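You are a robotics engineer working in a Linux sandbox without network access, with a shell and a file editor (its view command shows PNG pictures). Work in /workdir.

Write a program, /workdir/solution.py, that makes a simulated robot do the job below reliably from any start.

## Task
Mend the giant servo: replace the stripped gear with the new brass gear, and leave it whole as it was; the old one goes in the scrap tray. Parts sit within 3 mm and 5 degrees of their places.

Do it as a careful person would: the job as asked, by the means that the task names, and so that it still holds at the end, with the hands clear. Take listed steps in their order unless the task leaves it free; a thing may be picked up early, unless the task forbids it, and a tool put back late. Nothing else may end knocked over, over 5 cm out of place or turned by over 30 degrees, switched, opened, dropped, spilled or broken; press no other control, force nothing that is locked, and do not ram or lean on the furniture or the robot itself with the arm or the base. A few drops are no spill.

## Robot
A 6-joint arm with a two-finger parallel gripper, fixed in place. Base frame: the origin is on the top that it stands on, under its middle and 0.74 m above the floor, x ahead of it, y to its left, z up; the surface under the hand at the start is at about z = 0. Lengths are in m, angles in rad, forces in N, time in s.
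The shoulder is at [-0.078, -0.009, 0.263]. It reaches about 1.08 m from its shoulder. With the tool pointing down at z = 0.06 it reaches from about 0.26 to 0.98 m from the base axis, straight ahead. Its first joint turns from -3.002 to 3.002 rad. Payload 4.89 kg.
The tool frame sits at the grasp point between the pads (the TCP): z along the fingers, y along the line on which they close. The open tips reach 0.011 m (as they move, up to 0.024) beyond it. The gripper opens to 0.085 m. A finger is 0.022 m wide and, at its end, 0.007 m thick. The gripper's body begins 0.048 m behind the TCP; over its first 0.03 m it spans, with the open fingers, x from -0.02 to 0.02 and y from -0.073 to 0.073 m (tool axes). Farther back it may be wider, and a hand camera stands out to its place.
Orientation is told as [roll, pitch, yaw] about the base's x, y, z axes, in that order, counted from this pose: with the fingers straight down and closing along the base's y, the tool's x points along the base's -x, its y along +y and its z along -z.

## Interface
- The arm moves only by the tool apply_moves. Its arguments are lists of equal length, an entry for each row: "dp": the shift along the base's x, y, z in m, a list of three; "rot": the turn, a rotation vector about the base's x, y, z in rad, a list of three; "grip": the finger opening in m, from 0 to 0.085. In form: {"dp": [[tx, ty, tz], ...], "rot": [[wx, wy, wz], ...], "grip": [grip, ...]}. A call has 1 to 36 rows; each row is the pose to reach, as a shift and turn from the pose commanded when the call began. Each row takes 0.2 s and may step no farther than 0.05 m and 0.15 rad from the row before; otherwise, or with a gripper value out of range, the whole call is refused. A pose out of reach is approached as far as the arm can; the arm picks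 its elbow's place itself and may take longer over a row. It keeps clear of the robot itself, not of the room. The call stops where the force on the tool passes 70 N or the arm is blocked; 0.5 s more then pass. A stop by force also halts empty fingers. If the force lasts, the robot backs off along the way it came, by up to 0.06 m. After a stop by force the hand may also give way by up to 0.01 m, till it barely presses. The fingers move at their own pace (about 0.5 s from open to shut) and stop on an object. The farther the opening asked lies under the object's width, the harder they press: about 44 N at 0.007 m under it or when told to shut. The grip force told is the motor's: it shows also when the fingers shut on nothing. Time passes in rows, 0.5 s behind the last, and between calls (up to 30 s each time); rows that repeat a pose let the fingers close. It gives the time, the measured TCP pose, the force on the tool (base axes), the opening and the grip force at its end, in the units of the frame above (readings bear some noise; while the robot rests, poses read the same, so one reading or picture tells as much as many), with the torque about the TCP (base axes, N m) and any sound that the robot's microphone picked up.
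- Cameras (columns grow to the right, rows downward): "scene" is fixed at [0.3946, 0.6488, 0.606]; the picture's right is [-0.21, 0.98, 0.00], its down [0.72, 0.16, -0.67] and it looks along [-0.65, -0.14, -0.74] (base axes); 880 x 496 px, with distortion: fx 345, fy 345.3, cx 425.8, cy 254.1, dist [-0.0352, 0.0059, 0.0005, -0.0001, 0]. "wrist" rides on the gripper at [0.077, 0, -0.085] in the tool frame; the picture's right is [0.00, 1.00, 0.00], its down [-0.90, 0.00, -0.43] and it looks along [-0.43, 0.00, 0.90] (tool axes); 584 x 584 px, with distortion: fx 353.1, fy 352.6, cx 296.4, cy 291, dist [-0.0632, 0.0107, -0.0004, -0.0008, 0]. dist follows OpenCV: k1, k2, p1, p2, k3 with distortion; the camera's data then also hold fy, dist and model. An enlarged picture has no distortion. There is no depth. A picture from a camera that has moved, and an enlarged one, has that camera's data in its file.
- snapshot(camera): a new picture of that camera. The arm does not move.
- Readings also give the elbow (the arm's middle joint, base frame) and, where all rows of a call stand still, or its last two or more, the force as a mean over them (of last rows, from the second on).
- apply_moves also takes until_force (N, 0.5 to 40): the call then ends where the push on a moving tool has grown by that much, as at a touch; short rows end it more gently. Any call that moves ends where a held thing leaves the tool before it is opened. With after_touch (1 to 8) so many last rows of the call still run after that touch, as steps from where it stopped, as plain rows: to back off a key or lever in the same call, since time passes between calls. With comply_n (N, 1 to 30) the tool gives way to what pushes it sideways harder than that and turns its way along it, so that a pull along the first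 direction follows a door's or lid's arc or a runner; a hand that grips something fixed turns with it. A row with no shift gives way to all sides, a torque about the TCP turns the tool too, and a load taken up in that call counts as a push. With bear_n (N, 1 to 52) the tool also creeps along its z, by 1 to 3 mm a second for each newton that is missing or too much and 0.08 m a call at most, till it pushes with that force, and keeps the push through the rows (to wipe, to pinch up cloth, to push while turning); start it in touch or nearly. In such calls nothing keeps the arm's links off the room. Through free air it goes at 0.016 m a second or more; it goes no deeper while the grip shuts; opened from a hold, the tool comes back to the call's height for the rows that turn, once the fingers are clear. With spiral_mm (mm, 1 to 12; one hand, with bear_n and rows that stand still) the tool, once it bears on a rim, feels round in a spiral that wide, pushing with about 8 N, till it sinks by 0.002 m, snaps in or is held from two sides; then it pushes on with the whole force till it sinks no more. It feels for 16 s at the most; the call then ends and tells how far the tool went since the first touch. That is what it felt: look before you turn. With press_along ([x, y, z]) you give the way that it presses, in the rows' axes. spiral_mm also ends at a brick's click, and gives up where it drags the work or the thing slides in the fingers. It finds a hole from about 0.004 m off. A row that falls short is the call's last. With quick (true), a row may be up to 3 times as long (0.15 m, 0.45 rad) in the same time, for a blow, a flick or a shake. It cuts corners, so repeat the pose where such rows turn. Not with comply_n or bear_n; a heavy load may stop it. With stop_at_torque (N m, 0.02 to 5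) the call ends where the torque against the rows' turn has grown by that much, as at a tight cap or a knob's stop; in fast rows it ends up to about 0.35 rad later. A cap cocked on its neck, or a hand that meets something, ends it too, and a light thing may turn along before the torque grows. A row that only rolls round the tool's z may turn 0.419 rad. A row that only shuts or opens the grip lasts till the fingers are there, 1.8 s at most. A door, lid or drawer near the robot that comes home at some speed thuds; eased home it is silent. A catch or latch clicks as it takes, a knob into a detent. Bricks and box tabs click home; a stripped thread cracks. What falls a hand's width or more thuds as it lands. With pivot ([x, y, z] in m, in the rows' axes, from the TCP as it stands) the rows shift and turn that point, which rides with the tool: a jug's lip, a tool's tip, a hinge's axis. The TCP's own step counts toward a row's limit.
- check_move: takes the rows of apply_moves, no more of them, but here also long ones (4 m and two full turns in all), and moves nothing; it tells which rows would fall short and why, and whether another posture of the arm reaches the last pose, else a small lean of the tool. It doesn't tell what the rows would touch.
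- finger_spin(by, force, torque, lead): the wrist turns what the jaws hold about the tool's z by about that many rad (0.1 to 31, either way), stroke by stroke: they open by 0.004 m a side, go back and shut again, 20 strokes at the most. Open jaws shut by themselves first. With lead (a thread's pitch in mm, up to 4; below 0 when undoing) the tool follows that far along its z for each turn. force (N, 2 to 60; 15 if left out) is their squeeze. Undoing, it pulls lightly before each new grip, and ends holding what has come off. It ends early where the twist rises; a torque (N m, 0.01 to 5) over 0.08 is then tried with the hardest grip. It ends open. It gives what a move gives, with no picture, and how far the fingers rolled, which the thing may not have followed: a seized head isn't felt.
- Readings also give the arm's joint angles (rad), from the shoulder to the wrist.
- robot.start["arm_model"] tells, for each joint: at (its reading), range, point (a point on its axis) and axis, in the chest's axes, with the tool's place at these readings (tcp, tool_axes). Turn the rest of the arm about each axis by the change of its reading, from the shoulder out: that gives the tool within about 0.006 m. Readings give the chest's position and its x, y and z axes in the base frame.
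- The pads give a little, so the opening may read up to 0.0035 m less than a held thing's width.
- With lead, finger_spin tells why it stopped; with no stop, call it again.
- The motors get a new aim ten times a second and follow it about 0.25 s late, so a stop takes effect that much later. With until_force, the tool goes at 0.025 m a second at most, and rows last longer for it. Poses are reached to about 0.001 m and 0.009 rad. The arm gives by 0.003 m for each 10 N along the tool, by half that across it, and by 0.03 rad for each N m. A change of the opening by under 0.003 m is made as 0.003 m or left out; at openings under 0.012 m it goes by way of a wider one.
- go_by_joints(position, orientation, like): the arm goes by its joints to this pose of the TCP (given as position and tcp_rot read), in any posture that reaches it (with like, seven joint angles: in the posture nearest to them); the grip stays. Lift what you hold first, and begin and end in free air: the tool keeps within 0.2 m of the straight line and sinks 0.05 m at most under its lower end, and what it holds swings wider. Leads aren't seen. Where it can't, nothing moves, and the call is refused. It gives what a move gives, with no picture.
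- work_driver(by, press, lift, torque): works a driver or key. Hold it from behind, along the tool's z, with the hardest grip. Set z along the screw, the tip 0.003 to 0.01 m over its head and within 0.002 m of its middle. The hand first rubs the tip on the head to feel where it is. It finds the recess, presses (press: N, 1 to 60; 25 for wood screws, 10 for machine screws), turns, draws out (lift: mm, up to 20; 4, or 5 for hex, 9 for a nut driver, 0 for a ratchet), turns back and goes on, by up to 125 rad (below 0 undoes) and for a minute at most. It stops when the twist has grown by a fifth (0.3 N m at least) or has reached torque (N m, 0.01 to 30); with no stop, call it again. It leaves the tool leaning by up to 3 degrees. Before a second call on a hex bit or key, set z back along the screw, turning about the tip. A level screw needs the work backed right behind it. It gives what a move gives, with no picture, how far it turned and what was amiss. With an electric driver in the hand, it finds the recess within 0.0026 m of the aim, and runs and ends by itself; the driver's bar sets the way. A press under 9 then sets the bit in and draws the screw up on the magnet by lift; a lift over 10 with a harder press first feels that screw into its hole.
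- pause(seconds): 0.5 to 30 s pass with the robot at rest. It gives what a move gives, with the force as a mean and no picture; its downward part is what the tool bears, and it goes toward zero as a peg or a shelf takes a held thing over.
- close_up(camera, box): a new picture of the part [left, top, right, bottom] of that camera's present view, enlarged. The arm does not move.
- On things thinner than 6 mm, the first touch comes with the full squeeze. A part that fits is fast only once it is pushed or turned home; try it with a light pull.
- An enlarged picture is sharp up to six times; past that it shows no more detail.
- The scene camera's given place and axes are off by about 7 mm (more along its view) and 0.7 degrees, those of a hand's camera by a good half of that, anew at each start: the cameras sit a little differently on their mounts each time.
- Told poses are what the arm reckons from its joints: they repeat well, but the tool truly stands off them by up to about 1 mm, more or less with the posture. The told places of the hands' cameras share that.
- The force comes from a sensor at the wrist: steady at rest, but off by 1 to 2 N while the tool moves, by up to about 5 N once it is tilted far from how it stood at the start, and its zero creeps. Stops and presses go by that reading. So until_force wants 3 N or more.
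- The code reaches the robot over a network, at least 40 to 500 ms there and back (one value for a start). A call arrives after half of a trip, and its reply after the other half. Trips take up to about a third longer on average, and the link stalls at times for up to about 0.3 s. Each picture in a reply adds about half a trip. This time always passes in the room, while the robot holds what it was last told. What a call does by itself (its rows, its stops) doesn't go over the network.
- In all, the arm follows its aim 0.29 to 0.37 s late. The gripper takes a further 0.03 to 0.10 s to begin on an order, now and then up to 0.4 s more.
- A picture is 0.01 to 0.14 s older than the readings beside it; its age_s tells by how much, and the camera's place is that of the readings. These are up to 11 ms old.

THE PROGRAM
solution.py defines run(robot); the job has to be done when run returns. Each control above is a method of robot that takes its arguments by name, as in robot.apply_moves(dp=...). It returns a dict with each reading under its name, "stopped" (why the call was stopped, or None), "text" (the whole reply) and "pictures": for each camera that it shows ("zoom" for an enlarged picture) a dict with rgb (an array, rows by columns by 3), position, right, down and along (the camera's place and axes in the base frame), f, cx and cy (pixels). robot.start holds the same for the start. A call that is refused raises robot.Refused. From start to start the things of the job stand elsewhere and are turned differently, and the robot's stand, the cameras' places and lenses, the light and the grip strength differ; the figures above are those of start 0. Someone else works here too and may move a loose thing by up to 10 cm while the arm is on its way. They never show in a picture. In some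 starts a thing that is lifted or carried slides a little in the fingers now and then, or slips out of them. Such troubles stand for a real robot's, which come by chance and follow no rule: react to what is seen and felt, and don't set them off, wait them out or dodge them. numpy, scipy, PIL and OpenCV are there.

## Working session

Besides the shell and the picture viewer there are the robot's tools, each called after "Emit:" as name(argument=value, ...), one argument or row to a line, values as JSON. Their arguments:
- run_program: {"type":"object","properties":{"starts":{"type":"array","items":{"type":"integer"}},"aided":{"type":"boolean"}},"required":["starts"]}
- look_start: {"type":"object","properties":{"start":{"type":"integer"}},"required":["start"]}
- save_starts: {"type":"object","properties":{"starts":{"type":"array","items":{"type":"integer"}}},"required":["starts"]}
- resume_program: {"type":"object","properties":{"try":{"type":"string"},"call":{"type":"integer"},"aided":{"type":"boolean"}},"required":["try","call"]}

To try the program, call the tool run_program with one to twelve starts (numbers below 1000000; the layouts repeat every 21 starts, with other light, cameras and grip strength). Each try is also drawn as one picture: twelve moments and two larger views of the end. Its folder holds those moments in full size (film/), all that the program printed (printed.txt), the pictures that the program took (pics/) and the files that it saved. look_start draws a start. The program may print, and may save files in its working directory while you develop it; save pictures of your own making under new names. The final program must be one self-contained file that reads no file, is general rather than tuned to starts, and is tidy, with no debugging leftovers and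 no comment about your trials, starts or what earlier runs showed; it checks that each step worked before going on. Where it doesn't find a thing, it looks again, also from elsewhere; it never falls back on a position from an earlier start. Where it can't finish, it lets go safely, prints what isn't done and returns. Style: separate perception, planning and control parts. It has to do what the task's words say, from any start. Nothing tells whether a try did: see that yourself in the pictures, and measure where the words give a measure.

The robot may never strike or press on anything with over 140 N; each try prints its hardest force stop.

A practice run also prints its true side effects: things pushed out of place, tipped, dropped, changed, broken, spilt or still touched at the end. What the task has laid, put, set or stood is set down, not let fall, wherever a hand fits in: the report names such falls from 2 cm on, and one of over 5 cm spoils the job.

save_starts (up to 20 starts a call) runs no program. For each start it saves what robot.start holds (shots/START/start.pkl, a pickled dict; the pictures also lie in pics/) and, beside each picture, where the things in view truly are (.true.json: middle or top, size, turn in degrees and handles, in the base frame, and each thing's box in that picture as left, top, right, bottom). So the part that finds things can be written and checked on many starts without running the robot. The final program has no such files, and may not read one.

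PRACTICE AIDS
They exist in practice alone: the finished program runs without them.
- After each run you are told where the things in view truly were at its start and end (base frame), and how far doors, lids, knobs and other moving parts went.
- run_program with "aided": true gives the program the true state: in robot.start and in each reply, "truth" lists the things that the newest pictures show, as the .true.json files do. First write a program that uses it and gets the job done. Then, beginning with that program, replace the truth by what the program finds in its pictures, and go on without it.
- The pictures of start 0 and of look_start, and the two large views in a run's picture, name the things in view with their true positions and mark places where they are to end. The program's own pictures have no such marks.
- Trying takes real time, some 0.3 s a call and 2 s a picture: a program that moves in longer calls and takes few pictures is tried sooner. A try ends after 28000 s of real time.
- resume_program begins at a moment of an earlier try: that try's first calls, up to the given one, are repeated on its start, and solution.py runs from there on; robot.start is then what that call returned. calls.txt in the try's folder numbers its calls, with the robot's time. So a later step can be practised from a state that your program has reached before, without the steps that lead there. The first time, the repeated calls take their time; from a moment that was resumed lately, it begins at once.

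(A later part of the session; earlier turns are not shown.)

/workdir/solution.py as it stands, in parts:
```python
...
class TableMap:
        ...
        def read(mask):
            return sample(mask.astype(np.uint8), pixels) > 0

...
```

```bash
cd /workdir && sed -n 700,1380p solution.py
```

```text
def best_fit(views, part, fits):
    """The best of (share of edges met, pose) pairs; a side that shows more edges has the harder test."""
    def merit(fit):
        return fit[0] * np.sqrt(sum(len(outline(view, part.fallen, fit[1])[0]) for view in views))

    return max(fits, key=merit)


def fit_fallen(views, part, pose, bench):
    """The share of its edges met in several views and the pose of a part that lies very near a pose."""
    reach, middle, covers = 0.045 * part.radius, Pose((0, 0, part.height / 2)), bench.bodies(but=part)
    spins = spun(pose @ middle, *((part.period, part.period / 4) if part.round else (2 * np.pi, np.pi)))
    if len(views) > 1 and not part.round:
        spins += [spin @ Pose(R=turn((np.pi, 0, 0))) for spin in spins]
    fits = [refine(views, part.fallen, spin @ middle.inverse(), (0.001,) * 3 + (0.05,) * 3, 1.5 * reach, covers)
            for spin in spins]
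    pose = best_fit(views, part, fits)[1]
    met = [refine([view], part.fallen, pose, (0.0003,) * 3 + (0.005,) * 3, reach, covers)[0] for view in views]
    return np.mean(met) * (any(right_colour(view, part, pose) for view in views) and bench.admits(part, pose)), pose


def find_lying(view, part, guess, radius, bench):
    """The share of its edges met and the pose of a part that lies as guessed, but for a shift within a radius."""
    lattices = [Lattice([view], part, part.middle(guess), span, 0.0, 0.045 * part.radius) for span in (0.003, radius)]
    return max((fit_fallen([view], part, lattice.best(guess.R)[1], bench) for lattice in lattices),
               key=lambda fit: fit[0])


def find_fallen(views, part, floor, radius, bench):
    """The share of its edges met and the pose of a part that lies any way up within a radius of a pose."""
    lattice = Lattice(views, part, floor.p + UP * (0.006 + 0.45 * part.radius), radius, 0.005 + 0.5 * part.radius,
                      (0.045 if part.round else 0.08) * part.radius)
    starts = []
    for _, pose in sorted((lattice.best(R, peaked=True) for R in attitudes(part)), key=lambda item: -item[0]):
        if len(starts) < 10 and all(pose.R[:, 2] @ other.R[:, 2] < np.cos(25 * DEG) or np.linalg.norm(
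                part.middle(pose) - part.middle(other)) > part.radius / 2 for other in starts):
            starts.append(pose)
    poses = [home_in(views, part, pose) for pose in starts] + [find_standing(views[-1], part, floor, radius, bench)[1]]
    return best_fit(views, part, [fit_fallen(views, part, pose, bench) for pose in poses])


def colour_mask(rgb, colour):
    r, g, b = np.moveaxis(cv2.GaussianBlur(rgb, (0, 0), 0.8) + 8, -1, 0)
    if colour == "teal":
        return (g > 1.35 * r) & (b > 1.15 * r) & (g > 0.9 * b) & (b > 0.7 * g) & (g > 35)
    if colour == "red":
        return (r > 1.33 * g) & (r > 1.33 * b) & (g < 1.3 * b) & (r > 40)
    return (g > 1.35 * b) & (r > 1.35 * b) & (r > 0.95 * g) & (r < 1.6 * g) & (g > 40)


def blobs(mask, smallest):
    """(area, middle) of the mask's blobs in pixels, the largest first."""
    _, _, stats, middles = cv2.connectedComponentsWithStats(mask.astype(np.uint8))
    found = [(area, middle) for area, middle in zip(stats[1:, cv2.CC_STAT_AREA], middles[1:]) if area >= smallest]
    return sorted(found, key=lambda item: -item[0])


def without_specks(mask, smallest):
    _, labels, stats, _ = cv2.connectedComponentsWithStats(mask.astype(np.uint8))
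    return (mask > 0) & (stats[:, cv2.CC_STAT_AREA] >= smallest)[labels]


def silhouette(view, bodies, margin=0):
    """The pixels that the bodies cover."""
    mask = np.zeros(view.size[::-1], np.uint8)
    for shape, pose in bodies:
        for skin in shape.skins(1.0):
            corners = np.clip(view.project(pose(skin)), -1e4, 1e4)
            cv2.fillConvexPoly(mask, cv2.convexHull(np.rint(corners).astype(np.int32)), 1)
    return cv2.dilate(mask, disc(margin)) > 0


def disc(radius):
    return cv2.getStructuringElement(cv2.MORPH_ELLIPSE, (2 * int(radius) + 1,) * 2)


def colour_spots(view, colour, z, smallest, largest):
    """Where patches of a colour lie, if at a height z, whose area is within bounds there."""
    spots = [(area, view.at_height(middle, z)) for area, middle in blobs(colour_mask(view.rgb, colour), 12)]
    return [spot for area, spot in spots if smallest < area / view.scale(spot) ** 2 < largest]


def right_colour(view, part, pose):
    """Whether the cover is teal and, of the two like gears, the brass one alone is deep yellow somewhere."""
    if part in (HORN, OUTPUT_GEAR):
        return True
    inside = silhouette(view, [(part.shape, pose)])
    if part is COVER:
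        return colour_mask(view.rgb, part.colour)[inside].sum() > 0.15 * inside.sum()
    r, g, b = (view.gradients(1)[2] - 32)[inside].T
    return ((b < 0.68 * np.minimum(r, g)).sum() > 0.05 * len(b)) == (part is NEW_GEAR)


def find_servo(view, spot):
    """The share of its edges met and the rough pose of a whole servo whose cover shows toward a spot."""
    guesses = [Pose(view.at_height(view.project(spot), z + 0.07) - 0.07 * UP, turn_z(yaw * DEG))
               for z in (-0.09, -0.06, -0.03, 0.0, 0.03) for yaw in range(0, 360, 9)]
    pose = match(view, WHOLE_SERVO, guesses, 0.035, 1.8 * MM)[0][1]
    return refine([view], WHOLE_SERVO, pose, (0.02, 0.02, 0.02, 1e-4, 1e-4, 0.1), 5 * MM)


def calibrate(views, servo, mount):
    """Finds the camera's true pose on the tool, the error of the tool's tilt and the servo's pose, all at once."""
    spread = np.array([0.004, 0.004, 0.007, 0.008, 0.008, 0.008, 0.002, 0.002, 0.01, 0.01, 0.02, 0.03])

    def unpack(x):
        return mount.nudged(x[:6]), turn((x[6], x[7], 0)), Pose(servo.p + x[8:11], turn_z(x[11]) @ servo.R)

    def scene(x):
        camera, lean, pose = unpack(x)
        return [(view, view.tool.leaned(lean) @ camera, WHOLE_SERVO, pose, ()) for view in views]

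    marks, seen = WHOLE_SERVO.points[::25], []
    for view in views:
        guesses = [servo.shifted(unit(view.pose.p - servo.p) * depth) for depth in (-0.012, 0, 0.012)]
        pose = match(view, WHOLE_SERVO, guesses, 0.025, 1.0 * MM)[0][1]
        pose = refine([view], WHOLE_SERVO, pose, (0.01, 0.01, 0.01, 0.01, 0.01, 0.05), 3 * MM)[1]
        seen.append(view.project(pose(marks)))

    def misses(x):
        return np.concatenate([x] + [(view.project(pose(marks), camera) - pixels).ravel() for
                                     (view, camera, _, pose, _), pixels in zip(scene(x * spread), seen)])

    rough = least_squares(misses, np.zeros(len(spread)), loss="soft_l1").x * spread
    x, met = adjust(lambda x: scene(rough + x), spread, (6, 4, 3, 2, 2, 2))
    return (*unpack(rough + x), np.mean(met))


def find_tray(view, table, covers=()):
    """How well the red tray fits (0 to 1) and its pose; the pose is None where nothing like it shows."""
    red = colour_mask(view.rgb, "red")
    shows = ~silhouette(view, [*view.covers, *covers])
    results = []
    for spot in colour_spots(view, "red", table + 0.012, 0.002, 0.016):
        guesses = [Pose((*spot[:2], table), turn_z(yaw * DEG)) for yaw in range(0, 180, 5)]
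        for _, pose in match(view, TRAY, guesses, 0.04, 2 * MM, covers)[:6]:
            pose = refine([view], TRAY, pose, (0.01, 0.01, 1e-4, 1e-4, 1e-4, 0.1), 4 * MM, covers)[1]
            inside = silhouette(view, [(TRAY, pose)]) & shows
            around = silhouette(view, [(TRAY, pose)], 0.02 * view.scale(spot)) & shows
            whole = max((inside | around & red).sum(), 0.005 * view.scale(spot) ** 2)
            results.append(((inside & red).sum() / whole, pose))
    return max(results, key=lambda item: item[0], default=(0.0, None))


class TableMap:
    """What is bare table around the servo, and how high the unknown things on it may be."""
    CELL, HALF = 0.002, 250
    STEEPEST, LOWEST, TALLEST = 2.5, 0.012, 0.28

    def __init__(self, servo):
        self.origin = servo.p - (self.CELL * self.HALF, self.CELL * self.HALF, 0)
        steps = np.arange(2 * self.HALF + 1) * self.CELL
        self.points = self.origin + np.stack(np.meshgrid(steps, steps, [0.0]), -1)[:, :, 0]
        self.bare = np.zeros(self.points.shape[:2], bool)
        self.explained = np.zeros_like(self.bare)
        self.depth = self.room = None

    def update(self, view, known):
        """Reads a wide view. Bare table is smooth, of one tint, and all of one piece with the known bodies."""
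        pixels = view.project(self.points)

        def read(mask):
            return sample(mask.astype(np.uint8), pixels) > 0

        gx, gy, level = view.gradients(1)
        rough = sample(np.sqrt(((gx ** 2 + gy ** 2) / level ** 2).mean(2)), pixels)
        colour = sample(np.log(level - 20), pixels)
        steep = unit(view.pose.p - self.points)[..., 2] > 0.6
        seen = view.contains(pixels, 3) & steep & ~read(silhouette(view, view.covers, 8))
        explained = seen & read(silhouette(view, known, 3 + 0.003 * view.f / (view.pose.p - self.origin)[2]))
        open_table = seen & ~explained
        usual = open_table & self.bare
        if usual.sum() < 1000:
            usual = open_table & (np.linalg.norm(self.points - self.points[self.HALF, self.HALF], axis=-1) < 0.13)
        if usual.sum() < 200:
            return
        colour -= np.median(colour[usual], 0)
        shade = colour.mean(2)
        tint = np.linalg.norm(colour - shade[..., None], axis=2)
        smooth = rough < max(0.065, 4 * np.median(rough[usual]))
        bare = ~without_specks(~(open_table & smooth & (tint < 0.09) & (shade > -0.9) & (shade < 0.6)), 30)
        bare = np.where(seen, cv2.morphologyEx(bare.astype(np.uint8), cv2.MORPH_OPEN, disc(2)) > 0, self.bare)
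        self.explained = np.where(seen, explained, self.explained)
        _, labels = cv2.connectedComponents((bare | self.explained).astype(np.uint8))
        self.bare = bare & (labels == np.bincount(labels[bare], minlength=1).argmax())
        unknown = cv2.morphologyEx((~self.bare & ~self.explained).astype(np.uint8), cv2.MORPH_OPEN, disc(2))
        unknown = without_specks(unknown, 40).astype(np.uint8)
        self.depth = self._distance(unknown) - self._distance(1 - unknown)
        self.room = self._distance(cv2.morphologyEx(self.bare.astype(np.uint8), cv2.MORPH_CLOSE, disc(2)))

    def _distance(self, mask):
        return cv2.distanceTransform(mask, cv2.DIST_L2, 5) * self.CELL

    def cells(self, points):
        index = np.clip(np.rint((points[..., :2] - self.origin[:2]) / self.CELL).astype(int), 0, 2 * self.HALF)
        return index[..., 1], index[..., 0]

    def shows_something(self, point):
        return self.depth[self.cells(point)] > -0.005

    def lies_open(self, point):
        """Whether bare table shows on most sides of a point."""
        ring = point + 0.05 * turn(np.outer(np.arange(16) * np.pi / 8, UP))[:, 0]
        return self.bare[self.cells(ring)].mean() > 0.6

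    def near_an_edge(self, point):
        """Whether a point is near something that may hide a part, but not deep within it."""
        return self.room[self.cells(point)] < 0.05 and self.depth[self.cells(point)] < 0.03

    def things(self, radius):
        """The middles of the unknown things, and of the bumps on large ones, that may be a part of a radius."""
        small = cv2.morphologyEx((self.depth > 0).astype(np.uint8), cv2.MORPH_TOPHAT, disc(2.3 * radius / self.CELL))
        found = blobs(cv2.morphologyEx(small, cv2.MORPH_OPEN, disc(3)), 1)
        return [self.origin + (*middle * self.CELL, 0) for area, middle in found
                if 0.25 < area * self.CELL ** 2 / (np.pi * radius ** 2) < 5]

    def clearance(self, points):
        """How far the points stay from the unknown things, taken as heaps with steep sides."""
        depth, z = self.depth[self.cells(points)], points[:, 2] - self.origin[2]
        slope = (z - self.LOWEST - self.STEEPEST * depth) / np.hypot(1, self.STEEPEST)
        return np.max([-depth, slope, z - self.TALLEST], 0).min()


class Bench:
    """What is known of the table: the servo, the tray, where each part lies, and a map of the rest."""

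    def __init__(self, servo):
        self.servo, self.table, self.tray = servo, servo.p[2], None
        self.seats = {part: servo @ part.seat for part in (HORN, COVER, OUTPUT_GEAR, OLD_GEAR, NEW_GEAR)}
        self.places = {part: seat for part, seat in self.seats.items() if part is not NEW_GEAR}
        self.map = TableMap(servo)

    def bodies(self, but=None):
        fixed = [(CASE, self.servo)] + ([(TRAY, self.tray)] if self.tray else [])
        return fixed + [(part.shape, pose) for part, pose in self.places.items() if part is not but]

    def room(self, points, but=None):
        """How far the points stay from all but the table and the given part."""
        return min(self.map.clearance(points) + 0.003,
                   *(shape.distance(pose.inverse()(points)).min() for shape, pose in self.bodies(but)))

    def admits(self, part, pose):
        """Whether a part can lie so: borne by something, sunk in nothing and not just where a like part is."""
        skin = pose(part.fallen.surface)
        gap = min(skin[:, 2].min() - self.table,
                  *(shape.distance(place.inverse()(skin)).min() for shape, place in self.bodies(but=part)))
        others = [self.servo(IDLER)] + [other.middle(place) for other, place in self.places.items()
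                                        if other.round and other is not part]
        alone = not part.round or np.linalg.norm(others - part.middle(pose), axis=1).min() > 0.007
        return alone and -0.004 < gap < 0.006

    def seated(self, part, within=0.002):
        if part not in self.places:
            return False
        error = self.seats[part].inverse() @ self.places[part]
        return np.linalg.norm(error.p) < within and error.tilt < 4 * DEG

    def in_place(self, part):
        """Whether a part is seated and, unless teeth set its turn, turned as it was."""
        return self.seated(part) and (
            not part.push or abs(wrap(self.places[part].yaw - self.seats[part].yaw, part.period)) < 4 * DEG)

    def on_servo(self, part):
        return part.middle(self.places[part])[2] > self.table + 0.045

    def in_tray(self, part):
        if part not in self.places or self.tray is None:
            return False
        return (np.abs(self.tray.inverse()(part.middle(self.places[part]))) < (0.048, 0.033, 0.022)).all()


# ======================================================================= Planning

DOWN = np.diag([-1.0, 1.0, -1.0])
CARRY_HEIGHT = 0.135      # of the TCP over the table; a held part then clears the servo
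SURVEY_HEIGHT = 0.33
PITCHES = (-38 * DEG, 53 * DEG)      # beyond these the camera or the wrist would come near the table
BITES = np.array([(0, 4), (4, 3), (-4, 3), (7, 3), (-7, 3), (8.5, 2), (-8.5, 2)]) * MM      # across and into the pads


class Trouble(Exception):
    """A step did not work out."""


class NoWay(Trouble):
    """No pose of the tool is both free and in reach."""


class NoGrip(NoWay):
< truncated lines 291-417 >
...norm(tool_lean(tool)) > 22 * DEG else None
        if joints is not None:
            gaps += [self.bench.map.clearance(joints) - 0.05, joints[:, 2].min() - self.bench.table - 0.1]
        return min(gaps)

    def carrying(self, tool):
        return Pose((*tool.p[:2], max(tool.p[2], self.bench.table + CARRY_HEIGHT)), tool.R)

    def reaches(self, tool):
        return self.kinematics.reaches(tool, self.carrying(tool)) and self.can_go(self.carrying(tool), tool)

    def route(self, start, goal, gap, load):
        """The poses over a start and over a goal between which the hand passes clear of everything."""
        enough = max(0.0, min(0.01, self.clearance(start, gap, load), self.clearance(goal, gap, load)) - 0.002)
        routes = []
        for height in np.arange(CARRY_HEIGHT, SURVEY_HEIGHT + 0.01, 0.04):
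            ends = [pose.raised(max(0.0, self.bench.table + height - pose.p[2])) for pose in (start, goal)]
            if routes and not self.kinematics.reaches(*ends):
                break
            way = self.kinematics.way(*ends, step=0.03, swing=0.3)
            room = min((self.clearance(tool, gap, load) for tool in way[:-1]), default=1.0)
            if room > enough:
                return ends
            routes.append((room, ends))
        return max(routes, key=lambda item: item[0])[1]

    def view(self, point, height, gap, load=None, turned=0.0):
        """A free pose from which the camera sees a point of the table: over it, or else leaning toward the servo."""
        point = np.array([*point[:2], self.bench.table])
        hinge = np.cross(UP, unit(self.bench.servo.p - point))
        for lean, higher, offset in product((0, 20, 35), (0, 0.05, 0.1, 0.2, -0.06), (0, 0.5, -0.5, 1, -1, 1.5, -1.5)):
            axes = turn(hinge * lean * DEG) @ tool_axes(self.heading + turned + offset)
            tool = self.kinematics.view(point, height + higher, axes)
            if tool is not None and self.clearance(tool, gap, load) > 0.01 and self.can_go(tool):
                return tool
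        raise NoWay("there is no free pose to look from")

    @staticmethod
    def grip(part, place, yaw, pitch=0.0):
        """The tool's pose for holding an upright part; the more it is pitched, the nearer to the pads' low corner."""
        R, hold, slope = tool_axes(yaw, pitch), part.hold, max(abs(np.sin(pitch)), 1e-6)
        to_corner = np.clip((hold.height - part.tips - 0.0015) / slope, 0.003, FINGER_WIDTH / 2)
        to_tips = (hold.height - part.tips - to_corner * slope) / np.cos(pitch)
        on_pad = ((to_corner - FINGER_WIDTH / 2) * np.sign(R[2, 0]), 0, tip_reach(hold.width) - to_tips)
        return Pose(hold.centre(place) - R @ on_pad, R)

    def square(self, part, place):
        """The yaw at which to hold a part so that it goes back as it was with the hand's usual heading."""
        return self.heading + (0.0 if part.any_turn else wrap(place.yaw - self.bench.seats[part].yaw))

    def plain_grips(self, part, place):
        """(cost, tool pose, hold) of the grips on an upright part."""
        for offset in np.arange(-180, 180, 10 if part.round else 180) * DEG:
            for pitch in np.arange(-35, 50, 7) * DEG:
                cost = 0.002 * abs(offset) + 0.012 * (offset != 0 and not part.any_turn)
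                tool = self.grip(part, place, self.square(part, place) + offset, pitch)
                yield cost + 0.03 * abs(pitch) + 0.008 * (pitch != 0), tool, part.hold
                if pitch == 0:
                    for aside in (-0.005, 0.005):
                        yield cost + 0.003, tool @ Pose((aside, 0, 0)), part.hold

    @staticmethod
    def closing_lines(part, hold, place):
        """The directions in which the fingers can close on a fallen part."""
        level = turn_z(np.arctan2(*place.R[1::-1, 2]))[:, 1]
        lines = turn(np.outer(np.arange(24) * 15 * DEG, place.R[:, 2])) @ level
        lines = lines if part.round else np.outer((1, -1), place.R[:, hold.across])
        return lines[np.abs(lines[:, 2]) < 0.6]

    def bite(self, part, place, hold, R):
        """The tool's pose with the given axes that gets most of a hold between the pads, and how far off centre."""
        skin = place(part.shape.surface)
        floor = min(self.bench.table, skin[:, 2].min())
        for aside, depth in BITES:
            tool = Pose(hold.centre(place) - R @ (aside, 0, tip_reach(hold.width) - depth), R)
            over_table = tool(hand_shape(hold.width).surface)[:, 2].min() - floor
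            if over_table > 0.0006 and hand_shape(hold.width + 0.004).distance(tool.inverse()(skin)).min() > 0.0006:
                return tool, abs(aside)
        return None, None

    def rescue_grips(self, part, place):
        """(cost, tool pose, hold) of the grips on a fallen part; those that can right it farthest cost least."""
        for hold in part.rescues:
            for line in self.closing_lines(part, hold, place):
                down = unit(line * line[2] - UP)
                for pitch in np.linspace(*PITCHES, 14):
                    axes = np.c_[np.cross(line, down), line, down] @ turn((0, pitch, 0))
                    tool, aside = self.bite(part, place, hold, axes)
                    for tilt, release in self.releases(Load(part, hold, tool.inverse() @ place))[:1] if tool else ():
                        yield (0.03 * tilt + 0.008 * (pitch ** 2 + release ** 2) + aside + 0.1 * hold.width
                               + 0.02 * abs(line[2]) + 0.001 * abs(wrap(tool_yaw(tool) - self.heading))), tool, hold

    def cheapest(self, part, options):
        """Of (cost, tool pose, hold) options, the best that the arm reaches and that has room, or None."""
        best, best_cost = None, np.inf
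        for cost, tool, hold in sorted(options, key=lambda item: item[0]):
            if cost >= best_cost:
                break
            room = self.clearance(tool, hold.opening, but=part, slack=0.003)
            cost += 3 * max(0.0, 0.006 - room) + 0.02 * sum(tool.near(other) for other in self.failed_grips)
            if room > 0 and cost < best_cost and self.reaches(tool):
                best, best_cost = (tool, hold), cost
        return best

    def choose_grip(self, part):
        """The tool's pose and the hold for the plainest grip that gets at a part."""
        place = self.bench.places[part]
        if self.bench.seated(part):
            return self.grip(part, place, self.square(part, place)), part.hold
        best = (place.stands and self.cheapest(part, self.plain_grips(part, place))
                or self.cheapest(part, self.rescue_grips(part, place)))
        if best is None:
            raise NoGrip(f"there is no way to grip the {part.name}")
        return best

    def shifts_into_room(self, part):
        """The level shifts along which a part would slide free of everything, those that gain most room first."""
        skin, found = self.bench.places[part](part.shape.surface), []
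        skin = skin[skin[:, 2] > skin[:, 2].min() + 0.002]
        for heading, length in product(np.arange(24) * 15 * DEG, (0.03, 0.06)):
            shift = turn_z(heading)[:, 0] * length
            rooms = [self.bench.room(skin + shift * share, but=part) for share in np.linspace(0, 1, 7)]
            if min(rooms) > min(rooms[0], 0.0) - 0.0005 and rooms[-1] > rooms[0] + 0.004:
                found.append((min(rooms[-1], 0.04) - 0.1 * length, shift))
        return [shift for _, shift in sorted(found, key=lambda item: -item[0])]

    def choose_nudge(self, part):
        """The tool's pose from which the shut fingertips push a hemmed-in part into the open, and their shift."""
        place, fingers = self.bench.places[part], hand_shape(0.0).surface
        skin, middle = place(part.shape.surface), part.middle(place)
        heights = [z for z in skin[:, 2].min() + np.array([0.002, 0.0105]) if z < skin[:, 2].max() - 0.004]
        for shift, z, quarter in product(self.shifts_into_room(part), heights, range(4)):
            tips = middle - unit(shift) * (((middle - skin) @ unit(shift)).max() + FINGER_WIDTH / 2 + 0.003)
            for lean in self.kinematics.leanings(middle)[::2]:
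                R = lean @ tool_axes(np.arctan2(shift[1], shift[0]) + quarter * np.pi / 2)
                tool = Pose((*(tips - R[:, 2] * tip_reach(0.0))[:2], z - (fingers @ R.T)[:, 2].min()), R)
                way = [tool.shifted(shift * share) for share in np.linspace(0, 1, 5)]
                if (all(self.clearance(pose, 0.0, but=None if pose is way[0] else part, slack=0.003) > 0.0005
                        for pose in way) and self.reaches(way[0]) and self.reaches(way[-1])):
                    return tool, shift
        raise NoWay(f"the {part.name} lies where the fingers cannot get at it")

    @staticmethod
    def laying(load, point, R):
        """The tool's pose, with the given axes, that lays its load on a point of a level top."""
        place = Pose(R=R) @ load.held
        return Pose(point - (*load.part.middle(place)[:2], place(load.part.shape.surface)[:, 2].min()), R)

    def releases(self, load):
        """(tilt of the load, pitch of the tool) at which it can be let go on a level top, the most upright first."""
        axis, found = DOWN @ load.held.R[:, 2], []
        for tilt in np.array(load.part.rests) * DEG:
            for pitch in sorted({*wrap(np.array([tilt, -tilt]) - np.arctan2(axis[0], axis[2]))}, key=abs):
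                if PITCHES[0] <= pitch <= PITCHES[1]:
                    tool = self.laying(load, np.zeros(3), tool_axes(0, pitch))
                    if tool(hand_shape(load.hold.width).surface)[:, 2].min() > 0.0003:
                        found.append((tilt, pitch))
        return found

    def fits(self, load, spot, tool):
        """Whether a part can be laid at a spot with the tool's pose and be taken from there again."""
        part, place = load.part, Pose(spot, (tool @ load.held).upright().R)
        again = self.grip(part, place, self.heading if load.rescued else self.square(part, place))
        return (self.bench.map.room[self.bench.map.cells(spot)] > part.radius + 0.012
                and self.clearance(tool, load.hold.opening, load) > 0.008
                and self.clearance(again, load.hold.opening) > 0.008
                and self.kinematics.reaches(again.shifted(0.02 * self.kinematics.outward(spot)))
                and self.reaches(tool))

    def choose_spot(self, load):
        """A roomy spot of bare table near the servo, and the tool's pose that lays the load there.

        A part that will still lie tilted is laid in a new direction each time, which offers new grips.
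        """
        part, table_map = load.part, self.bench.map
        spots, room = table_map.points[::5, ::5].reshape(-1, 3), table_map.room[::5, ::5].ravel()
        for shape, pose in self.bench.bodies():
            room = np.minimum(room, shape.distance(pose.inverse()(spots + UP * 0.004)))
        away = np.linalg.norm(spots - self.bench.servo.p, axis=1)
        cost = away + 3 * np.maximum(0.0, part.radius + (0.07 if load.rescued else 0.04) - room) + 0.3 * (
            (spots - self.bench.servo.p) @ self.kinematics.outward(self.bench.servo.p))
        usable = np.flatnonzero((room > part.radius + 0.012) & (away < 0.26))
        spots = spots[usable[np.argsort(cost[usable])][:200:4 if load.rescued else 1]]
        for tilt, pitch in self.releases(load) + [(np.pi, 0.0)]:
            stays_tilted = tilt > 45 * DEG
            yaw = self.heading + stays_tilted * self.times_laid_tilted * 100 * DEG
            for offset, spot in product((0, 0.8, -0.8, 1.6, -1.6, 2.4, -2.4), spots):
                tool = self.laying(load, spot, tool_axes(yaw + offset, pitch))
                if self.fits(load, spot, tool):
                    self.times_laid_tilted += stays_tilted
                    return spot, tool
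        raise NoWay(f"there is no free spot for the {part.name}")

    def level_pitch(self, load):
        """The tool's pitch at which its load stands as nearly upright as it can."""
        return next((pitch for _, pitch in self.releases(load)), 0.0)

    def into_tray(self, load):
        """The tool's pose that sets its load on the tray's floor, leaning no more than the reach demands."""
        tray, pitch = self.bench.tray, self.level_pitch(load)
        spots = sorted(((x, y, 0.004) for x in (0, -0.014, 0.014, -0.027, 0.027) for y in (0, -0.012, 0.012)),
                       key=lambda spot: np.hypot(*spot[:2]))
        for lean in self.kinematics.leanings(tray.p):
            for spot in tray(spots):
                for offset in (0, 0.5, -0.5, 1.0, -1.0, 1.6, -1.6):
                    tool = self.laying(load, spot, lean @ tool_axes(self.heading + offset, pitch))
                    if not self.kinematics.reaches(tool, self.carrying(tool)):
                        break
                    if self.clearance(tool.raised(0.004), load.hold.opening, load) > 0.003 and self.reaches(tool):
                        return tool
        raise NoWay("there is no way into the tray")

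    def into_seat(self, load):
        """The tool's pose that puts its load in its seat, or None if it is held too far askew for that."""
        part, seat = load.part, self.bench.seats[load.part]
        yaw = (Pose(R=tool_axes(self.heading)) @ load.held).yaw
        tool = Pose(seat.p, turn_z(yaw + wrap(seat.yaw - yaw, part.period))) @ load.held.inverse()
        askew = abs(wrap(tool_yaw(tool) - self.heading)) > 6 * DEG + part.period % np.pi / 2
        leans = np.linalg.norm(tool_lean(tool)) > 6 * DEG
        return None if load.rescued or askew or leans or not self.kinematics.reaches(tool) else tool


# ======================================================================= Control

class Astray(Trouble):
    """The arm ended away from where it was sent."""


class Dropped(Trouble):
    """The held part has left the fingers."""

    def __init__(self, part, pose):
        super().__init__(f"the {part.name} slipped out of the fingers")
        self.part, self.pose = part, pose


class Arm:
    """Moves the tool to poses in the base frame and keeps track of what it holds."""
    GIVE = 0.0006      # the most that the arm gives, in m for each N

    def __init__(self, robot):
        self.robot, self.reading = robot, robot.start
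        self.kinematics = Kinematics(robot.start)
        self.lean = np.eye(3)
        self.opening = min(self.gap, WIDEST)
        self.load = None
        self.sounds = ""
        self._aim = self.told

    @property
    def told(self):
        return Pose(self.reading["position"], Rotation.from_euler("xyz", self.reading["tcp_rot"]).as_matrix() @ DOWN)

    @property
    def pose(self):
        """The measured pose, with the error of the tool's tilt taken out."""
        return self.told.leaned(self.lean)

    @property
    def aim(self):
        return self._aim.leaned(self.lean)

    @property
    def gap(self):
        return self.reading["finger_gap"]
```

```bash
cd /workdir && sed -n 1380,2034p solution.py
```

```text
        return self.reading["finger_gap"]

    @property
    def force(self):
        return np.array(self.reading["force"])

    def _way(self, goals, step, swing):
        poses = [self._aim]
        for goal in goals:
            goal = goal.leaned(self.lean.T)
            if np.linalg.norm(goal.p - poses[-1].p) + np.linalg.norm(goal.R - poses[-1].R) > 1e-5:
                poses += self.kinematics.way(poses[-1], goal, step, swing)
        return poses

    def _rows(self, poses):
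        """The poses as shifts and turns from the present aim; the turns carry on past half a turn."""
        turns = [np.zeros(3)]
        for pose in poses:
            short = turn_vector(pose.R @ self._aim.R.T)
            turns.append(min(short, short - 2 * np.pi * unit(short), key=lambda way: np.linalg.norm(way - turns[-1])))
        return {"dp": [(pose.p - self._aim.p).tolist() for pose in poses], "rot": np.array(turns[1:]).tolist(),
                "grip": [self.opening] * len(poses)}

    def can_go(self, *goals):
        """Asks the robot whether it would get through the goals; only it knows where its own body is."""
        return "would fall short" not in self.robot.check_move(**self._rows(self._way(goals, 0.1, 0.5)))["text"]

    def _send(self, poses, **options):
        start = self._aim
        self.reading = self.robot.apply_moves(**self._rows(poses), **options)
        self._aim = poses[-1]
        self.sounds += "".join(line for line in self.reading["text"].splitlines() if line.startswith("heard"))
        stop, told = self.reading["stopped"] or "", self.told
        touched = "as was asked" in stop
        if touched:
            along = unit(poses[-1].p - start.p)
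            nearest = min(poses, key=lambda pose: np.linalg.norm(pose.p - told.p))
            self._aim = Pose(start.p + along * ((told.p - start.p) @ along), nearest.R)
        astray = not told.near(self._aim, 0.015 + self.GIVE * np.linalg.norm(self.force), 0.06)
        if astray or (stop and not touched) or "spiral_mm" in options:
            self._aim = told
        self._check_load()
        if (astray or stop) and not touched and "spiral_mm" not in options:
            raise Astray(f"the arm did not get there ({stop or 'out of reach'})")
        return touched

    def _check_load(self):
        load = self.load
        if load and (self.gap < load.hold.width - 0.004 or "left the tool" in (self.reading["stopped"] or "")):
            self.load = None
            raise Dropped(load.part, self.pose @ load.held)

    def move(self, *goals, step=0.04, touch=None, rest=0):
        """Goes through the goals in straight lines, or until a touch of so many N; tells if there was one.

        It rests at the end for so many rows. From two on, the aim is trued by where the arm then stands.
        """
        poses = self._way(goals, step, 0.13)
        poses = poses[1:] + poses[-1:] * rest
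        options = {"until_force": touch} if touch else {}
        touched = any(self._send(poses[first:first + 22], **options) for first in range(0, len(poses), 22))
        if rest > 1 and not touched:
            self._aim = self._aim.shifted((self.told.p - self._aim.p) / 2)
        return touched

    def lower(self, goal, touch, beyond=0.003, up=UP):
        """Sinks gently to a little under a goal; tells how far over it there was a touch, or None."""
        far = (self.aim.p - goal.p) @ up > 0.012
        touched = far and self.move(goal.shifted(0.006 * up), step=0.005, touch=touch + 2)
        touched = touched or self.move(goal.shifted(-beyond * up), step=0.002, touch=touch)
        return (self.pose.p - goal.p) @ up if touched else None

    def feel_for_hole(self):
        self._send([self._aim] * 10, bear_n=6, spiral_mm=3)

    def ease_off(self, free):
        """Comes up until the tool bears no more than the force that it read when it was free."""
        for _ in range(4):
            excess = (self.force - free)[2]
            if excess < 3:
                break
            self.move(self.aim.raised(self.GIVE / 2 * excess), step=0.002, rest=1)

    def press(self, force, free):
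        """Presses down with a force on what the tool touches, and eases off again."""
        self.move(self.aim.raised(-0.004 - self.GIVE * force), step=0.002, touch=force)
        self.ease_off(free)

        self.opening = float(np.clip(opening, 0, WIDEST))
        self._send([self._aim])

    def release(self, opening):
        self.load = None
        self.set_grip(opening)

    def wait(self, seconds):
        self.reading = self.robot.pause(seconds=seconds)
        self._check_load()


class Eye:
    """The hand camera."""

    def __init__(self, robot, arm):
        self.robot, self.arm = robot, arm
        self.lens = View(robot.start["pictures"]["wrist"])
        self.mount = arm.told.inverse() @ self.lens.pose

    def place(self, view):
        """Gives a view its pose from the tool's, and the hand as what covers it."""
        view.tool = self.arm.pose
        view.pose = view.tool @ self.mount
        view.covers = [(hand_shape(round(self.arm.gap, 4)), view.tool)]
        return view

    def wide(self):
        view = self.place(View(self.robot.snapshot(camera="wrist")["pictures"]["wrist"]))
        if self.arm.load:
            view.covers.append((self.arm.load.part.shape, view.tool @ self.arm.load.held))
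        return view

    def close(self, point, radius):
        """An enlarged view of what lies within a radius of a point."""
        camera = self.arm.pose @ self.mount
        half = np.clip(self.lens.f * radius / max(camera.inverse()(point)[2], 0.05), 49, self.lens.size.min() / 2 - 1)
        middle = np.clip(self.lens.project(point, camera), half, self.lens.size - 1 - half)
        box = [int(side) for side in (*(middle - half), *(middle + half))]
        return self.place(View(self.robot.close_up(camera="wrist", box=box)["pictures"]["zoom"]))


# ======================================================================= Job

OVER_EVERYTHING = 0.38
SURE = 0.42               # the share of a part's edges that has to be met
ATTEMPTS = 10
BENEATH = {OUTPUT_GEAR: NEW_GEAR, COVER: OUTPUT_GEAR}


class Lookout:
    """Takes the hand to where it can see, and keeps the picture of the bench up to date."""

    def __init__(self, robot, arm):
        self.robot, self.arm, self.eye = robot, arm, Eye(robot, arm)
        self.bench = self.planner = None
        self.last_seen, self.fallen = {}, set()

    def fly(self, goal):
        """Goes to a goal high over everything, before anything is known of the table."""
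        start = self.arm.aim
        for share in (0.0, 0.1, 0.2, 0.3, 0.5):
            over = Pose((*(start.p + share * (goal.p - start.p))[:2], max(start.p[2], OVER_EVERYTHING)), start.R)
            if self.arm.can_go(over, goal):
                self.arm.move(over, goal, rest=1)
                return True
        return False

    def servo_hints(self):
        """Rough poses of what may be the servo: from the fixed camera first, then from looking round."""
        def ranked(view):
            found = [find_servo(view, spot) for spot in colour_spots(view, "teal", 0.04, 0.0005, 0.01)[:10]]
            return [pose for met, pose in sorted(found, key=lambda item: -item[0])[:2] if met > 0.3]

        yield from ranked(View(self.robot.start["pictures"]["scene"]))
        start = np.array(self.robot.start["position"]) * (1, 1, 0)
        outward = unit(start)
        posts = (start + OVER_EVERYTHING * UP, 0.42 * outward + 0.46 * UP)
        for post, pitch, angle in product(posts, (0.0, -0.4), np.array([0, -60, -120, 180, 120, 60]) * DEG):
            tool = Pose(post, tool_axes(np.arctan2(outward[1], outward[0]) + angle, pitch))
            if self.arm.kinematics.reaches(tool) and self.fly(tool):
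                yield from ranked(self.eye.wide())
                yield from ranked(View(self.robot.snapshot(camera="scene")["pictures"]["scene"]))

    def find_servo(self):
        """Finds the servo, calibrates the hand camera on it and maps the table round it."""
        self.arm.set_grip(WIDEST)
        for hint in self.servo_hints():
            point = hint.p * (1, 1, 0)
            tools = [self.arm.kinematics.view(point, SURVEY_HEIGHT, tool_axes(hint.yaw + offset))
                     for offset in (0, np.pi, np.pi / 2, -np.pi / 2)]
            if not any(tool and self.fly(tool) for tool in tools):
                continue
            wide = self.eye.wide()
            spots = colour_spots(wide, "teal", 0.04, 0.001, 0.008)
            for spot in sorted(spots, key=lambda spot: np.linalg.norm(spot - point))[:5]:
                met, servo = find_servo(self.eye.close(spot, 0.16), spot)
                if met > 0.6 and self.calibrate(servo, wide):
                    return
        raise Trouble("the servo is not to be seen")

    def calibrate(self, servo, wide):
        kinematics = self.arm.kinematics
        flipped = not kinematics.reaches(Pose(servo((0, 0, 0.1)), tool_axes(servo.yaw)))
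        heading = servo.yaw + np.pi * flipped
        self.adopt(servo, heading, wide)
        views, middle = [], servo((0, 0, 0.05))
        for offset, pitch in ((-1.2, 0), (1.2, 0), (0, -0.35), (0, 0.35), (0, 0)):
            tool = kinematics.view(middle, 0.105, tool_axes(heading + offset, pitch))
            if tool is not None and self.planner.clearance(tool, self.arm.gap) > 0.01 and self.arm.can_go(tool):
                self.travel(tool)
                views.append(self.eye.close(middle, 0.075))
        if len(views) < 2:
            return False
        mount, lean, found, met = calibrate(views, servo, self.eye.mount)
        if met < 0.55:
            return False
        self.eye.mount, self.arm.lean = mount, lean
        wide.pose = wide.tool.leaned(lean) @ mount
        self.adopt(found, heading + wrap(found.yaw - servo.yaw), wide)
        return True

    def adopt(self, servo, heading, wide):
        self.bench = Bench(servo)
        self.planner = Planner(self.arm.kinematics, self.arm.can_go, self.bench, heading)
        self.read_table(wide)

    def travel(self, goal):
        """Goes up, across and, watching the force, down to a goal."""
        up, over = self.planner.route(self.arm.aim, goal, self.arm.gap, self.arm.load)
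        self.arm.move(up, over, rest=2)
        if over.p[2] > goal.p[2] and self.arm.move(goal, step=0.005, touch=8, rest=1):
            raise Trouble("something is in the hand's way")

    def read_table(self, view):
        """Updates the map from a wide view; tells whether the tray showed in it."""
        others = [body for body in self.bench.bodies() if body[0] is not TRAY]
        fit, tray = find_tray(view, self.bench.table, others)
        if fit > 0.75:
            self.bench.tray = tray
        self.bench.map.update(view, self.bench.bodies())
        return fit > 0.75

    def survey(self, point, height=CARRY_HEIGHT, turned=0.0):
        """Looks at the table round a point; returns the view and whether the tray showed in it."""
        self.travel(self.planner.view(point, height, self.arm.gap, self.arm.load, turned))
        view = self.eye.wide()
        return view, self.read_table(view)

    def sight(self, part, guess, radius):
        """Looks closely for a part within a radius of a guess, and notes its place if it is there."""
        view = self.eye.close(part.middle(guess), 1.3 * part.radius + radius)
        met, pose = (find_standing if guess.stands else find_lying)(view, part, guess, radius, self.bench)
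        seen = met > (SURE if guess.stands else 0.7 * part.sure)
        if seen:
            self.bench.places[part] = pose
        return seen

    def examine(self, part, floor, radius):
        """Looks from three sides for a part that lies any way up near a pose, and notes its place if it is there."""
        views, height = [], 0.16 + floor.p[2] - self.bench.table
        try:
            for turned in (-1.3, 0, 1.3):
                self.travel(self.planner.view(floor.p, height, self.arm.gap, turned=turned))
                views.append(self.eye.close(part.middle(floor), 1.3 * part.radius + radius))
        except NoWay:
            return False
        met, pose = find_fallen(views, part, floor, radius, self.bench)
        seen = met > part.sure * (0.85 if self.bench.map.shows_something(part.middle(pose)) else 1.0)
        if seen:
            self.bench.places[part] = part.turned_like(pose.upright(), self.bench.seats[part]) if pose.stands else pose
            self.fallen.discard(part)
        return seen

    def lose(self, part, pose):
        """Notes that a part was last at a pose and may lie any way up now."""
        self.bench.places.pop(part, None)
        self.last_seen[part] = pose
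        self.fallen.add(part)

    def search_spots(self, part, view, last):
        """(pose, radius) of the places where a missing part may be, the likeliest first."""
        table_map, around, area = self.bench.map, np.array([*last.p[:2], self.bench.table]), np.pi * part.radius ** 2
        likely = table_map.things(part.radius)
        if part.colour:
            likely += colour_spots(view, part.colour, self.bench.table + part.height / 2, 0.1 * area, 2 * area)
        steps = np.arange(-2, 3) * 0.08
        tiles = [around, *filter(table_map.near_an_edge, (around + (x, y, 0) for x in steps for y in steps))]

        def on_table(spots, least, most, radius):
            spots = sorted((np.linalg.norm((spot - around)[:2]), *spot[:2]) for spot in spots)
            poses = [Pose((x, y, self.bench.table), last.R) for away, x, y in spots if least <= away < most]
            return [(pose, radius) for pose in poses if view.contains(view.project(pose.p), 10)]

        seat, tray, known = self.bench.seats[part], self.bench.tray, []
        if part in self.last_seen:
            known = [(seat, 0.008), (Pose((*self.bench.servo.p[:2], seat.p[2]), seat.R), 0.045)]
            known += [(tray.raised(0.004), 0.05)] if tray else []
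            known.sort(key=lambda spot: np.linalg.norm((spot[0].p - around)[:2]) + spot[1])
        near, far = on_table(likely, 0, 0.12, 0.03), on_table(likely, 0.12, 0.3, 0.03)
        rolled_away = on_table(filter(table_map.lies_open, likely), 0.3, 0.5, 0.03)
        return near + known + far + rolled_away + on_table(tiles, 0, 0.3, 0.045)

    def search(self, part):
        """Looks for a part that is not where it was: first for it upright, unless it fell, then any way up."""
        if part in self.bench.places:
            self.last_seen[part] = self.bench.places.pop(part)
        last = self.last_seen.get(part, self.bench.servo)
        looks = (self.examine,) if part in self.fallen or not last.stands else (self.sight, self.examine)
        for look, turned in product(looks, (0, 1.3, -1.3)):
            view, looked = self.survey(last.p, SURVEY_HEIGHT, turned)[0], []
            for guess, radius in self.search_spots(part, view, last.upright()):
                if all(np.linalg.norm(guess.p - spot) > 0.55 * span or span < radius for spot, span in looked):
< truncated lines 303-312 >
...16, self.bench.table + 0.036)
        tips = grip(hand_shape(part.hold.width).surface)[:, 2].min()
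        return grip.shifted(way_out(grip) * (top - tips))

    def locate(self, part):
        """Measures a part from just over it, with the fingers open; returns the tool's pose and the hold for it."""
        for _ in range(4):
            if part not in self.bench.places:
                self.search(part)
            if not self.bench.seated(part):
                view, _ = self.survey(self.bench.places[part].p, CARRY_HEIGHT + 0.05 * self.bench.on_servo(part))
                if not self.sight(part, self.bench.places[part], 0.02):
                    self.search(part)
                    continue
                self.bench.map.update(view, self.bench.bodies())
            expected = self.bench.places[part]
            grip, hold = self.planner.choose_grip(part)
            self.arm.opening = hold.opening
            self.travel(self.hover(part, grip))
            if not self.sight(part, expected, 0.008):
                self.search(part)
                continue
            place = self.bench.places[part]
            shift = hold.centre(place) - hold.centre(expected)
            turned = 0.0 if part.round else Pose(R=place.R @ expected.R.T).yaw
            turned = turned if place.stands else wrap(turned, np.pi)
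            if np.linalg.norm(shift) < 0.004 and abs(turned) < 5 * DEG:
                return grip.shifted(shift).leaned(turn_z(turned)), hold
        raise Trouble(f"the {part.name} does not stay where it was seen")

    def locate_tray(self):
        around = (self.bench.tray or self.bench.servo).p
        for height, turned in ((CARRY_HEIGHT + 0.02, 0), (0.25, 0), (SURVEY_HEIGHT, 1.3), (SURVEY_HEIGHT, -1.3)):
            if self.survey(around, height, turned)[1]:
                return
        raise Trouble("the scrap tray is not to be seen")

    def measure_load(self):
        """Measures how a part that is held in the usual way sits in the fingers."""
        load = self.arm.load
        if not load.rescued:
            view = self.eye.close(load.part.middle(self.arm.pose @ load.held), 1.3 * load.part.radius + 0.009)
            met, held = find_held(view, load)
            if met > 0.8 * SURE:
                load.held = held


class Job:
    def __init__(self, robot):
        self.arm = Arm(robot)
        self.look = Lookout(robot, self.arm)
        self.steps = [
            ("find the servo", self.look.find_servo),
            ("take off the horn disc", lambda: self.remove(HORN)),
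            ("take off the gear cover", lambda: self.remove(COVER)),
            ("take out the output gear", lambda: self.remove(OUTPUT_GEAR)),
            ("put the stripped gear in the scrap tray", self.scrap),
            ("fit the brass gear", lambda: self.install(NEW_GEAR)),
            ("put back the output gear", lambda: self.install(OUTPUT_GEAR)),
            ("put back the gear cover", lambda: self.install(COVER)),
            ("put back the horn disc", lambda: self.install(HORN)),
            ("see that the stripped gear is still in the tray", self.check_tray)]
        self.untouched = {HORN, OUTPUT_GEAR, OLD_GEAR}
        self.retrying = False

    @property
    def bench(self):
        return self.look.bench

    @property
    def planner(self):
        return self.look.planner

    def note_turn(self, part):
        """Keeps how a part was turned in its seat, so that it or its spare goes back the same way."""
        if part in self.untouched and self.bench.seated(part):
            self.untouched.remove(part)
            seat = Pose(self.bench.seats[part].p, turn_z(self.bench.places[part].yaw))
            self.bench.seats[NEW_GEAR if part is OLD_GEAR else part] = seat

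    def close_on(self, grip, hold):
        """Goes down to a grip and shuts the fingers; tells whether they hold something of the right width."""
        up = way_out(grip)
        self.arm.move(grip.shifted(up * ((self.arm.aim.p - grip.p) @ up)), step=0.004, rest=1)
        early = self.arm.lower(grip, touch=4, beyond=0.0, up=up)
        if early is not None:
            if early > 0.002:
                return False
            self.arm.move(self.arm.aim.raised(0.0007), rest=1)
        self.arm.set_grip(hold.width - 0.012)
        return abs(self.arm.gap - hold.width) < 0.0025

    def nudge(self, part):
        """Pushes a hemmed-in part into the open with the shut fingertips."""
        tool, shift = self.planner.choose_nudge(part)
        self.arm.opening = 0.0
        self.look.travel(tool.raised(0.04))
        if self.arm.lower(tool, touch=4, beyond=0.0) is None:
            self.arm.move(tool.shifted(shift), step=0.004, touch=6)
        self.look.lose(part, self.bench.places[part].shifted((self.arm.aim.p - tool.p) * (1, 1, 0)))
        self.rise()
        self.arm.set_grip(part.hold.opening)

    def pick(self, part):
        try:
            grip, hold = self.look.locate(part)
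        except NoGrip:
            self.nudge(part)
            raise
        self.note_turn(part)
        if not self.close_on(grip, hold):
            self.planner.failed_grips.append(grip)
            self.arm.set_grip(hold.opening)
            self.arm.move(self.look.hover(part, self.arm.aim), step=0.005, touch=30)
            if not self.bench.places[part].stands:
                self.look.lose(part, self.bench.places[part])
            raise Trouble(f"the fingers did not get hold of the {part.name}")
        on_servo = self.bench.on_servo(part)
        held = self.arm.pose.inverse() @ self.bench.places.pop(part)
        self.arm.load = Load(part, hold, held.shifted((0, -hold.centre(held)[1], 0)))
        start = self.arm.aim
        if (self.arm.move(start.raised(0.008), step=0.002, touch=40)
                or on_servo and self.arm.move(start.raised(part.engages + 0.005), step=0.005, touch=20)):
            self.let_go()
            raise Trouble(f"the {part.name} does not come free")

    def fetch(self, part, usable):
        """Gets a part into the fingers, setting it down and taking it anew until it sits in them usably."""
        for _ in range(6):
            if not self.arm.load:
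                self.pick(part)
            if usable(self.arm.load):
                return
            self.set_aside()
        raise Trouble(f"the {part.name} cannot be stood upright")

    def let_go(self):
        load = self.arm.load
        self.bench.places[load.part] = self.arm.pose @ load.held
        self.arm.release(load.hold.opening)

    def confirm(self, part, place, plainly=True):
        """Backs the open hand away from a part just let go at a place, and sees how it came to rest."""
        self.arm.move(self.look.hover(part, self.arm.aim), step=0.01, rest=2)
        if not (plainly and self.look.sight(part, place.upright(), 0.008)):
            self.look.lose(part, place)
            self.look.search(part)

    def set_down(self, tool):
        self.arm.move(Pose((*tool.p[:2], self.arm.aim.p[2]), tool.R), step=0.004, rest=1)
        height = self.arm.lower(tool, touch=3, beyond=0.005)
        if height is None or height > 0.005:
            raise Trouble(f"the {self.arm.load.part.name} did not touch down where it should")
        self.let_go()

    def set_aside(self):
        """Lays the held part on a free spot of the table, as nearly upright as it can."""
        load = self.arm.load
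        ahead = turn_z(self.planner.heading) @ (load.part.radius + 0.02, 0, 0)
        for _ in range(4):
            spot, tool = self.planner.choose_spot(load)
            self.look.survey(spot + ahead)
            if self.planner.fits(load, spot, tool):
                break
        else:
            raise Trouble(f"no spot stays free for the {load.part.name}")
        self.look.travel(tool.raised(0.035))
        if not load.rescued:
            self.look.measure_load()
            tool = self.planner.laying(load, spot, tool_axes(tool_yaw(tool), self.planner.level_pitch(load)))
        self.set_down(tool)
        self.confirm(load.part, self.bench.places[load.part], plainly=not load.rescued)

    def remove(self, part):
        if not self.arm.load:
            if part not in self.bench.places:
                self.look.search(part)
            if not self.bench.on_servo(part):
                return
            self.pick(part)
        self.set_aside()

    def scrap(self):
        try:
            self.fetch(OLD_GEAR, lambda load: not load.rescued)
        except NoWay:
            if self.bench.in_tray(OLD_GEAR):
                return
            raise
        for _ in range(4):
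            before = self.bench.tray
            self.look.locate_tray()
            if before and np.linalg.norm(before.p - self.bench.tray.p) < 0.01:
                break
        self.look.measure_load()
        tool = self.planner.into_tray(self.arm.load)
        self.look.travel(tool.raised(0.03))
        self.set_down(tool)
        if not self.seen_in_tray():
            raise Trouble("the stripped gear is not in the tray")

    def seen_in_tray(self):
        self.look.locate_tray()
        floor = self.bench.tray.raised(0.004)
        seen = self.look.sight(OLD_GEAR, floor, 0.045) or self.look.examine(OLD_GEAR, floor, 0.045)
        return seen and self.bench.in_tray(OLD_GEAR)

    def check_tray(self):
        if self.arm.load or not self.seen_in_tray():
            self.scrap()

    def check_beneath(self, part):
        """Gets a part out of the way and refits the gear that goes under it, if a mishap has knocked that loose."""
        self.remove(part)
        if self.bench.seated(BENEATH[part]):
            self.look.locate(BENEATH[part])
        self.install(BENEATH[part])

    def install(self, part):
        self.arm.sounds = ""
        if not self.arm.load and part not in self.bench.places:
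            self.look.search(part)
        if not self.bench.in_place(part):
            if self.retrying and part in BENEATH:
                self.check_beneath(part)
            self.fetch(part, self.planner.into_seat)
            if not self.insert(part):
                self.set_aside()
                self.look.lose(part, self.bench.places[part])
                raise Trouble(f"the {part.name} did not go into its place")
            self.let_go()
            self.confirm(part, self.bench.seats[part])
        if part.push and "snap" not in self.arm.sounds and self.bench.seated(part, 0.004):
            self.press_home(part)
        if not self.bench.in_place(part):
            raise Trouble(f"the {part.name} does not sit in its place")

    def seat_pose(self):
        tool = self.planner.into_seat(self.arm.load)
        if tool is None:
            raise Trouble(f"the {self.arm.load.part.name} sits askew in the fingers")
        return tool

    def height_over_seat(self):
        load = self.arm.load
        return (self.arm.pose @ load.held).p[2] - self.bench.seats[load.part].p[2]

    def insert(self, part):
        """Slides the held part into its seat, feeling for the way if need be, and snaps it home; tells if it is in."""
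        over = part.engages + 0.004
        self.look.travel(self.seat_pose().raised(over + 0.004))
        self.look.measure_load()
        tool = self.seat_pose()
        self.arm.move(tool.raised(over), step=0.002, rest=2)
        free, self.arm.sounds = self.arm.force, ""
        self.arm.lower(tool, touch=4)
        if self.height_over_seat() > 0.002:
            self.look.measure_load()
        if self.height_over_seat() > 0.002:
            self.arm.feel_for_hole()
            self.arm.ease_off(free)
            self.arm.lower(self.arm.aim.raised(-self.height_over_seat()), touch=4)
        self.arm.ease_off(free)
        if self.height_over_seat() > (0.0028 if part.push else 0.002):
            self.rise()
            return False
        if part.push:
            self.arm.press(part.push, free)
        return True

    def press_home(self, part):
        """Presses with the shut fingertips on a part that lies in its seat but was not heard to snap in."""
        top = self.bench.seats[part]((0, 0, part.height))
        tool = Pose(top + UP * tip_reach(0.0), tool_axes(self.planner.heading))
        self.look.travel(tool.raised(0.025))
        self.arm.set_grip(0.0)
        free = self.arm.force
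        self.arm.lower(tool, touch=4)
        self.arm.press(part.push + 8, free)
        self.arm.move(tool.raised(0.025), step=0.01)
        self.arm.set_grip(part.hold.opening)
        self.confirm(part, self.bench.seats[part])

    def back_off(self, trouble):
        """Takes the hand up after a trouble, and notes where a dropped part went."""
        try:
            if isinstance(trouble, Dropped):
                self.look.lose(trouble.part, trouble.pose)
                self.arm.set_grip(max(trouble.part.hold.opening, self.arm.gap + 0.008))
                self.arm.wait(1.5)
            if self.planner:
                self.rise()
        except Dropped as dropped:
            self.back_off(dropped)

    def rise(self):
        """Takes the hand straight up to the carrying height, or as far as the arm reaches."""
        with suppress(Astray):
            guard = None if self.arm.load else 30
            if self.arm.move(self.planner.carrying(self.arm.aim), step=0.005, touch=guard, rest=2):
                raise Stuck("the hand is caught")

    def persist(self, step):
        for attempt in range(1, ATTEMPTS + 1):
            self.retrying = attempt > 1
            try:
                return step()
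            except Trouble as trouble:
                self.back_off(trouble)
                if attempt == ATTEMPTS or isinstance(trouble, Stuck):
                    raise
                print(f"Trying again, since {trouble}.")

    def withdraw(self):
        """Sets down whatever is still held and takes the hand up."""
        if self.arm.load:
            try:
                self.set_aside()
            except Trouble:
                if self.arm.load:
                    self.arm.move(self.arm.aim.raised(self.bench.table - self.arm.aim.p[2]), step=0.004, touch=3)
                    self.let_go()
        if self.bench:
            self.rise()
            self.arm.move(self.planner.view(self.bench.servo.p, 0.22, self.arm.gap))

    def run(self):
        left = list(self.steps)
        try:
            while left:
                self.persist(left[0][1])
                left.pop(0)
        except (Trouble, self.arm.robot.Refused) as trouble:
            print(f"Stopped, since {trouble}. Not done: {'; '.join(name for name, _ in left)}.")
        try:
            self.withdraw()
        except (Trouble, self.arm.robot.Refused) as trouble:
            print(f"The hand is not clear, since {trouble}.")
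        if not left:
            print("The servo is mended and the stripped gear is in the scrap tray.")


def run(robot):
    Job(robot).run()
```

```bash
cd /workdir && cp solution.py dev/sol_run034.py && md5sum solution.py && python3 - <<'E'
import ast,re
s=open('/workdir/solution.py').read()
t=ast.parse(s)
names=set()
for n in ast.walk(t):
    if isinstance(n,(ast.FunctionDef,ast.ClassDef)): names.add(n.name)
    if isinstance(n,ast.Name) and isinstance(n.ctx,ast.Store): names.add(n.id)
    if isinstance(n,ast.Attribute) and isinstance(n.ctx,ast.Store): names.add(n.attr)
print([n for n in names if len(re.findall(r'\b'+n+r'\b',s))<2])
E
```

```text
e0818cf66a990b6207e017d97a38ad40  solution.py
['__call__', '__matmul__']
```

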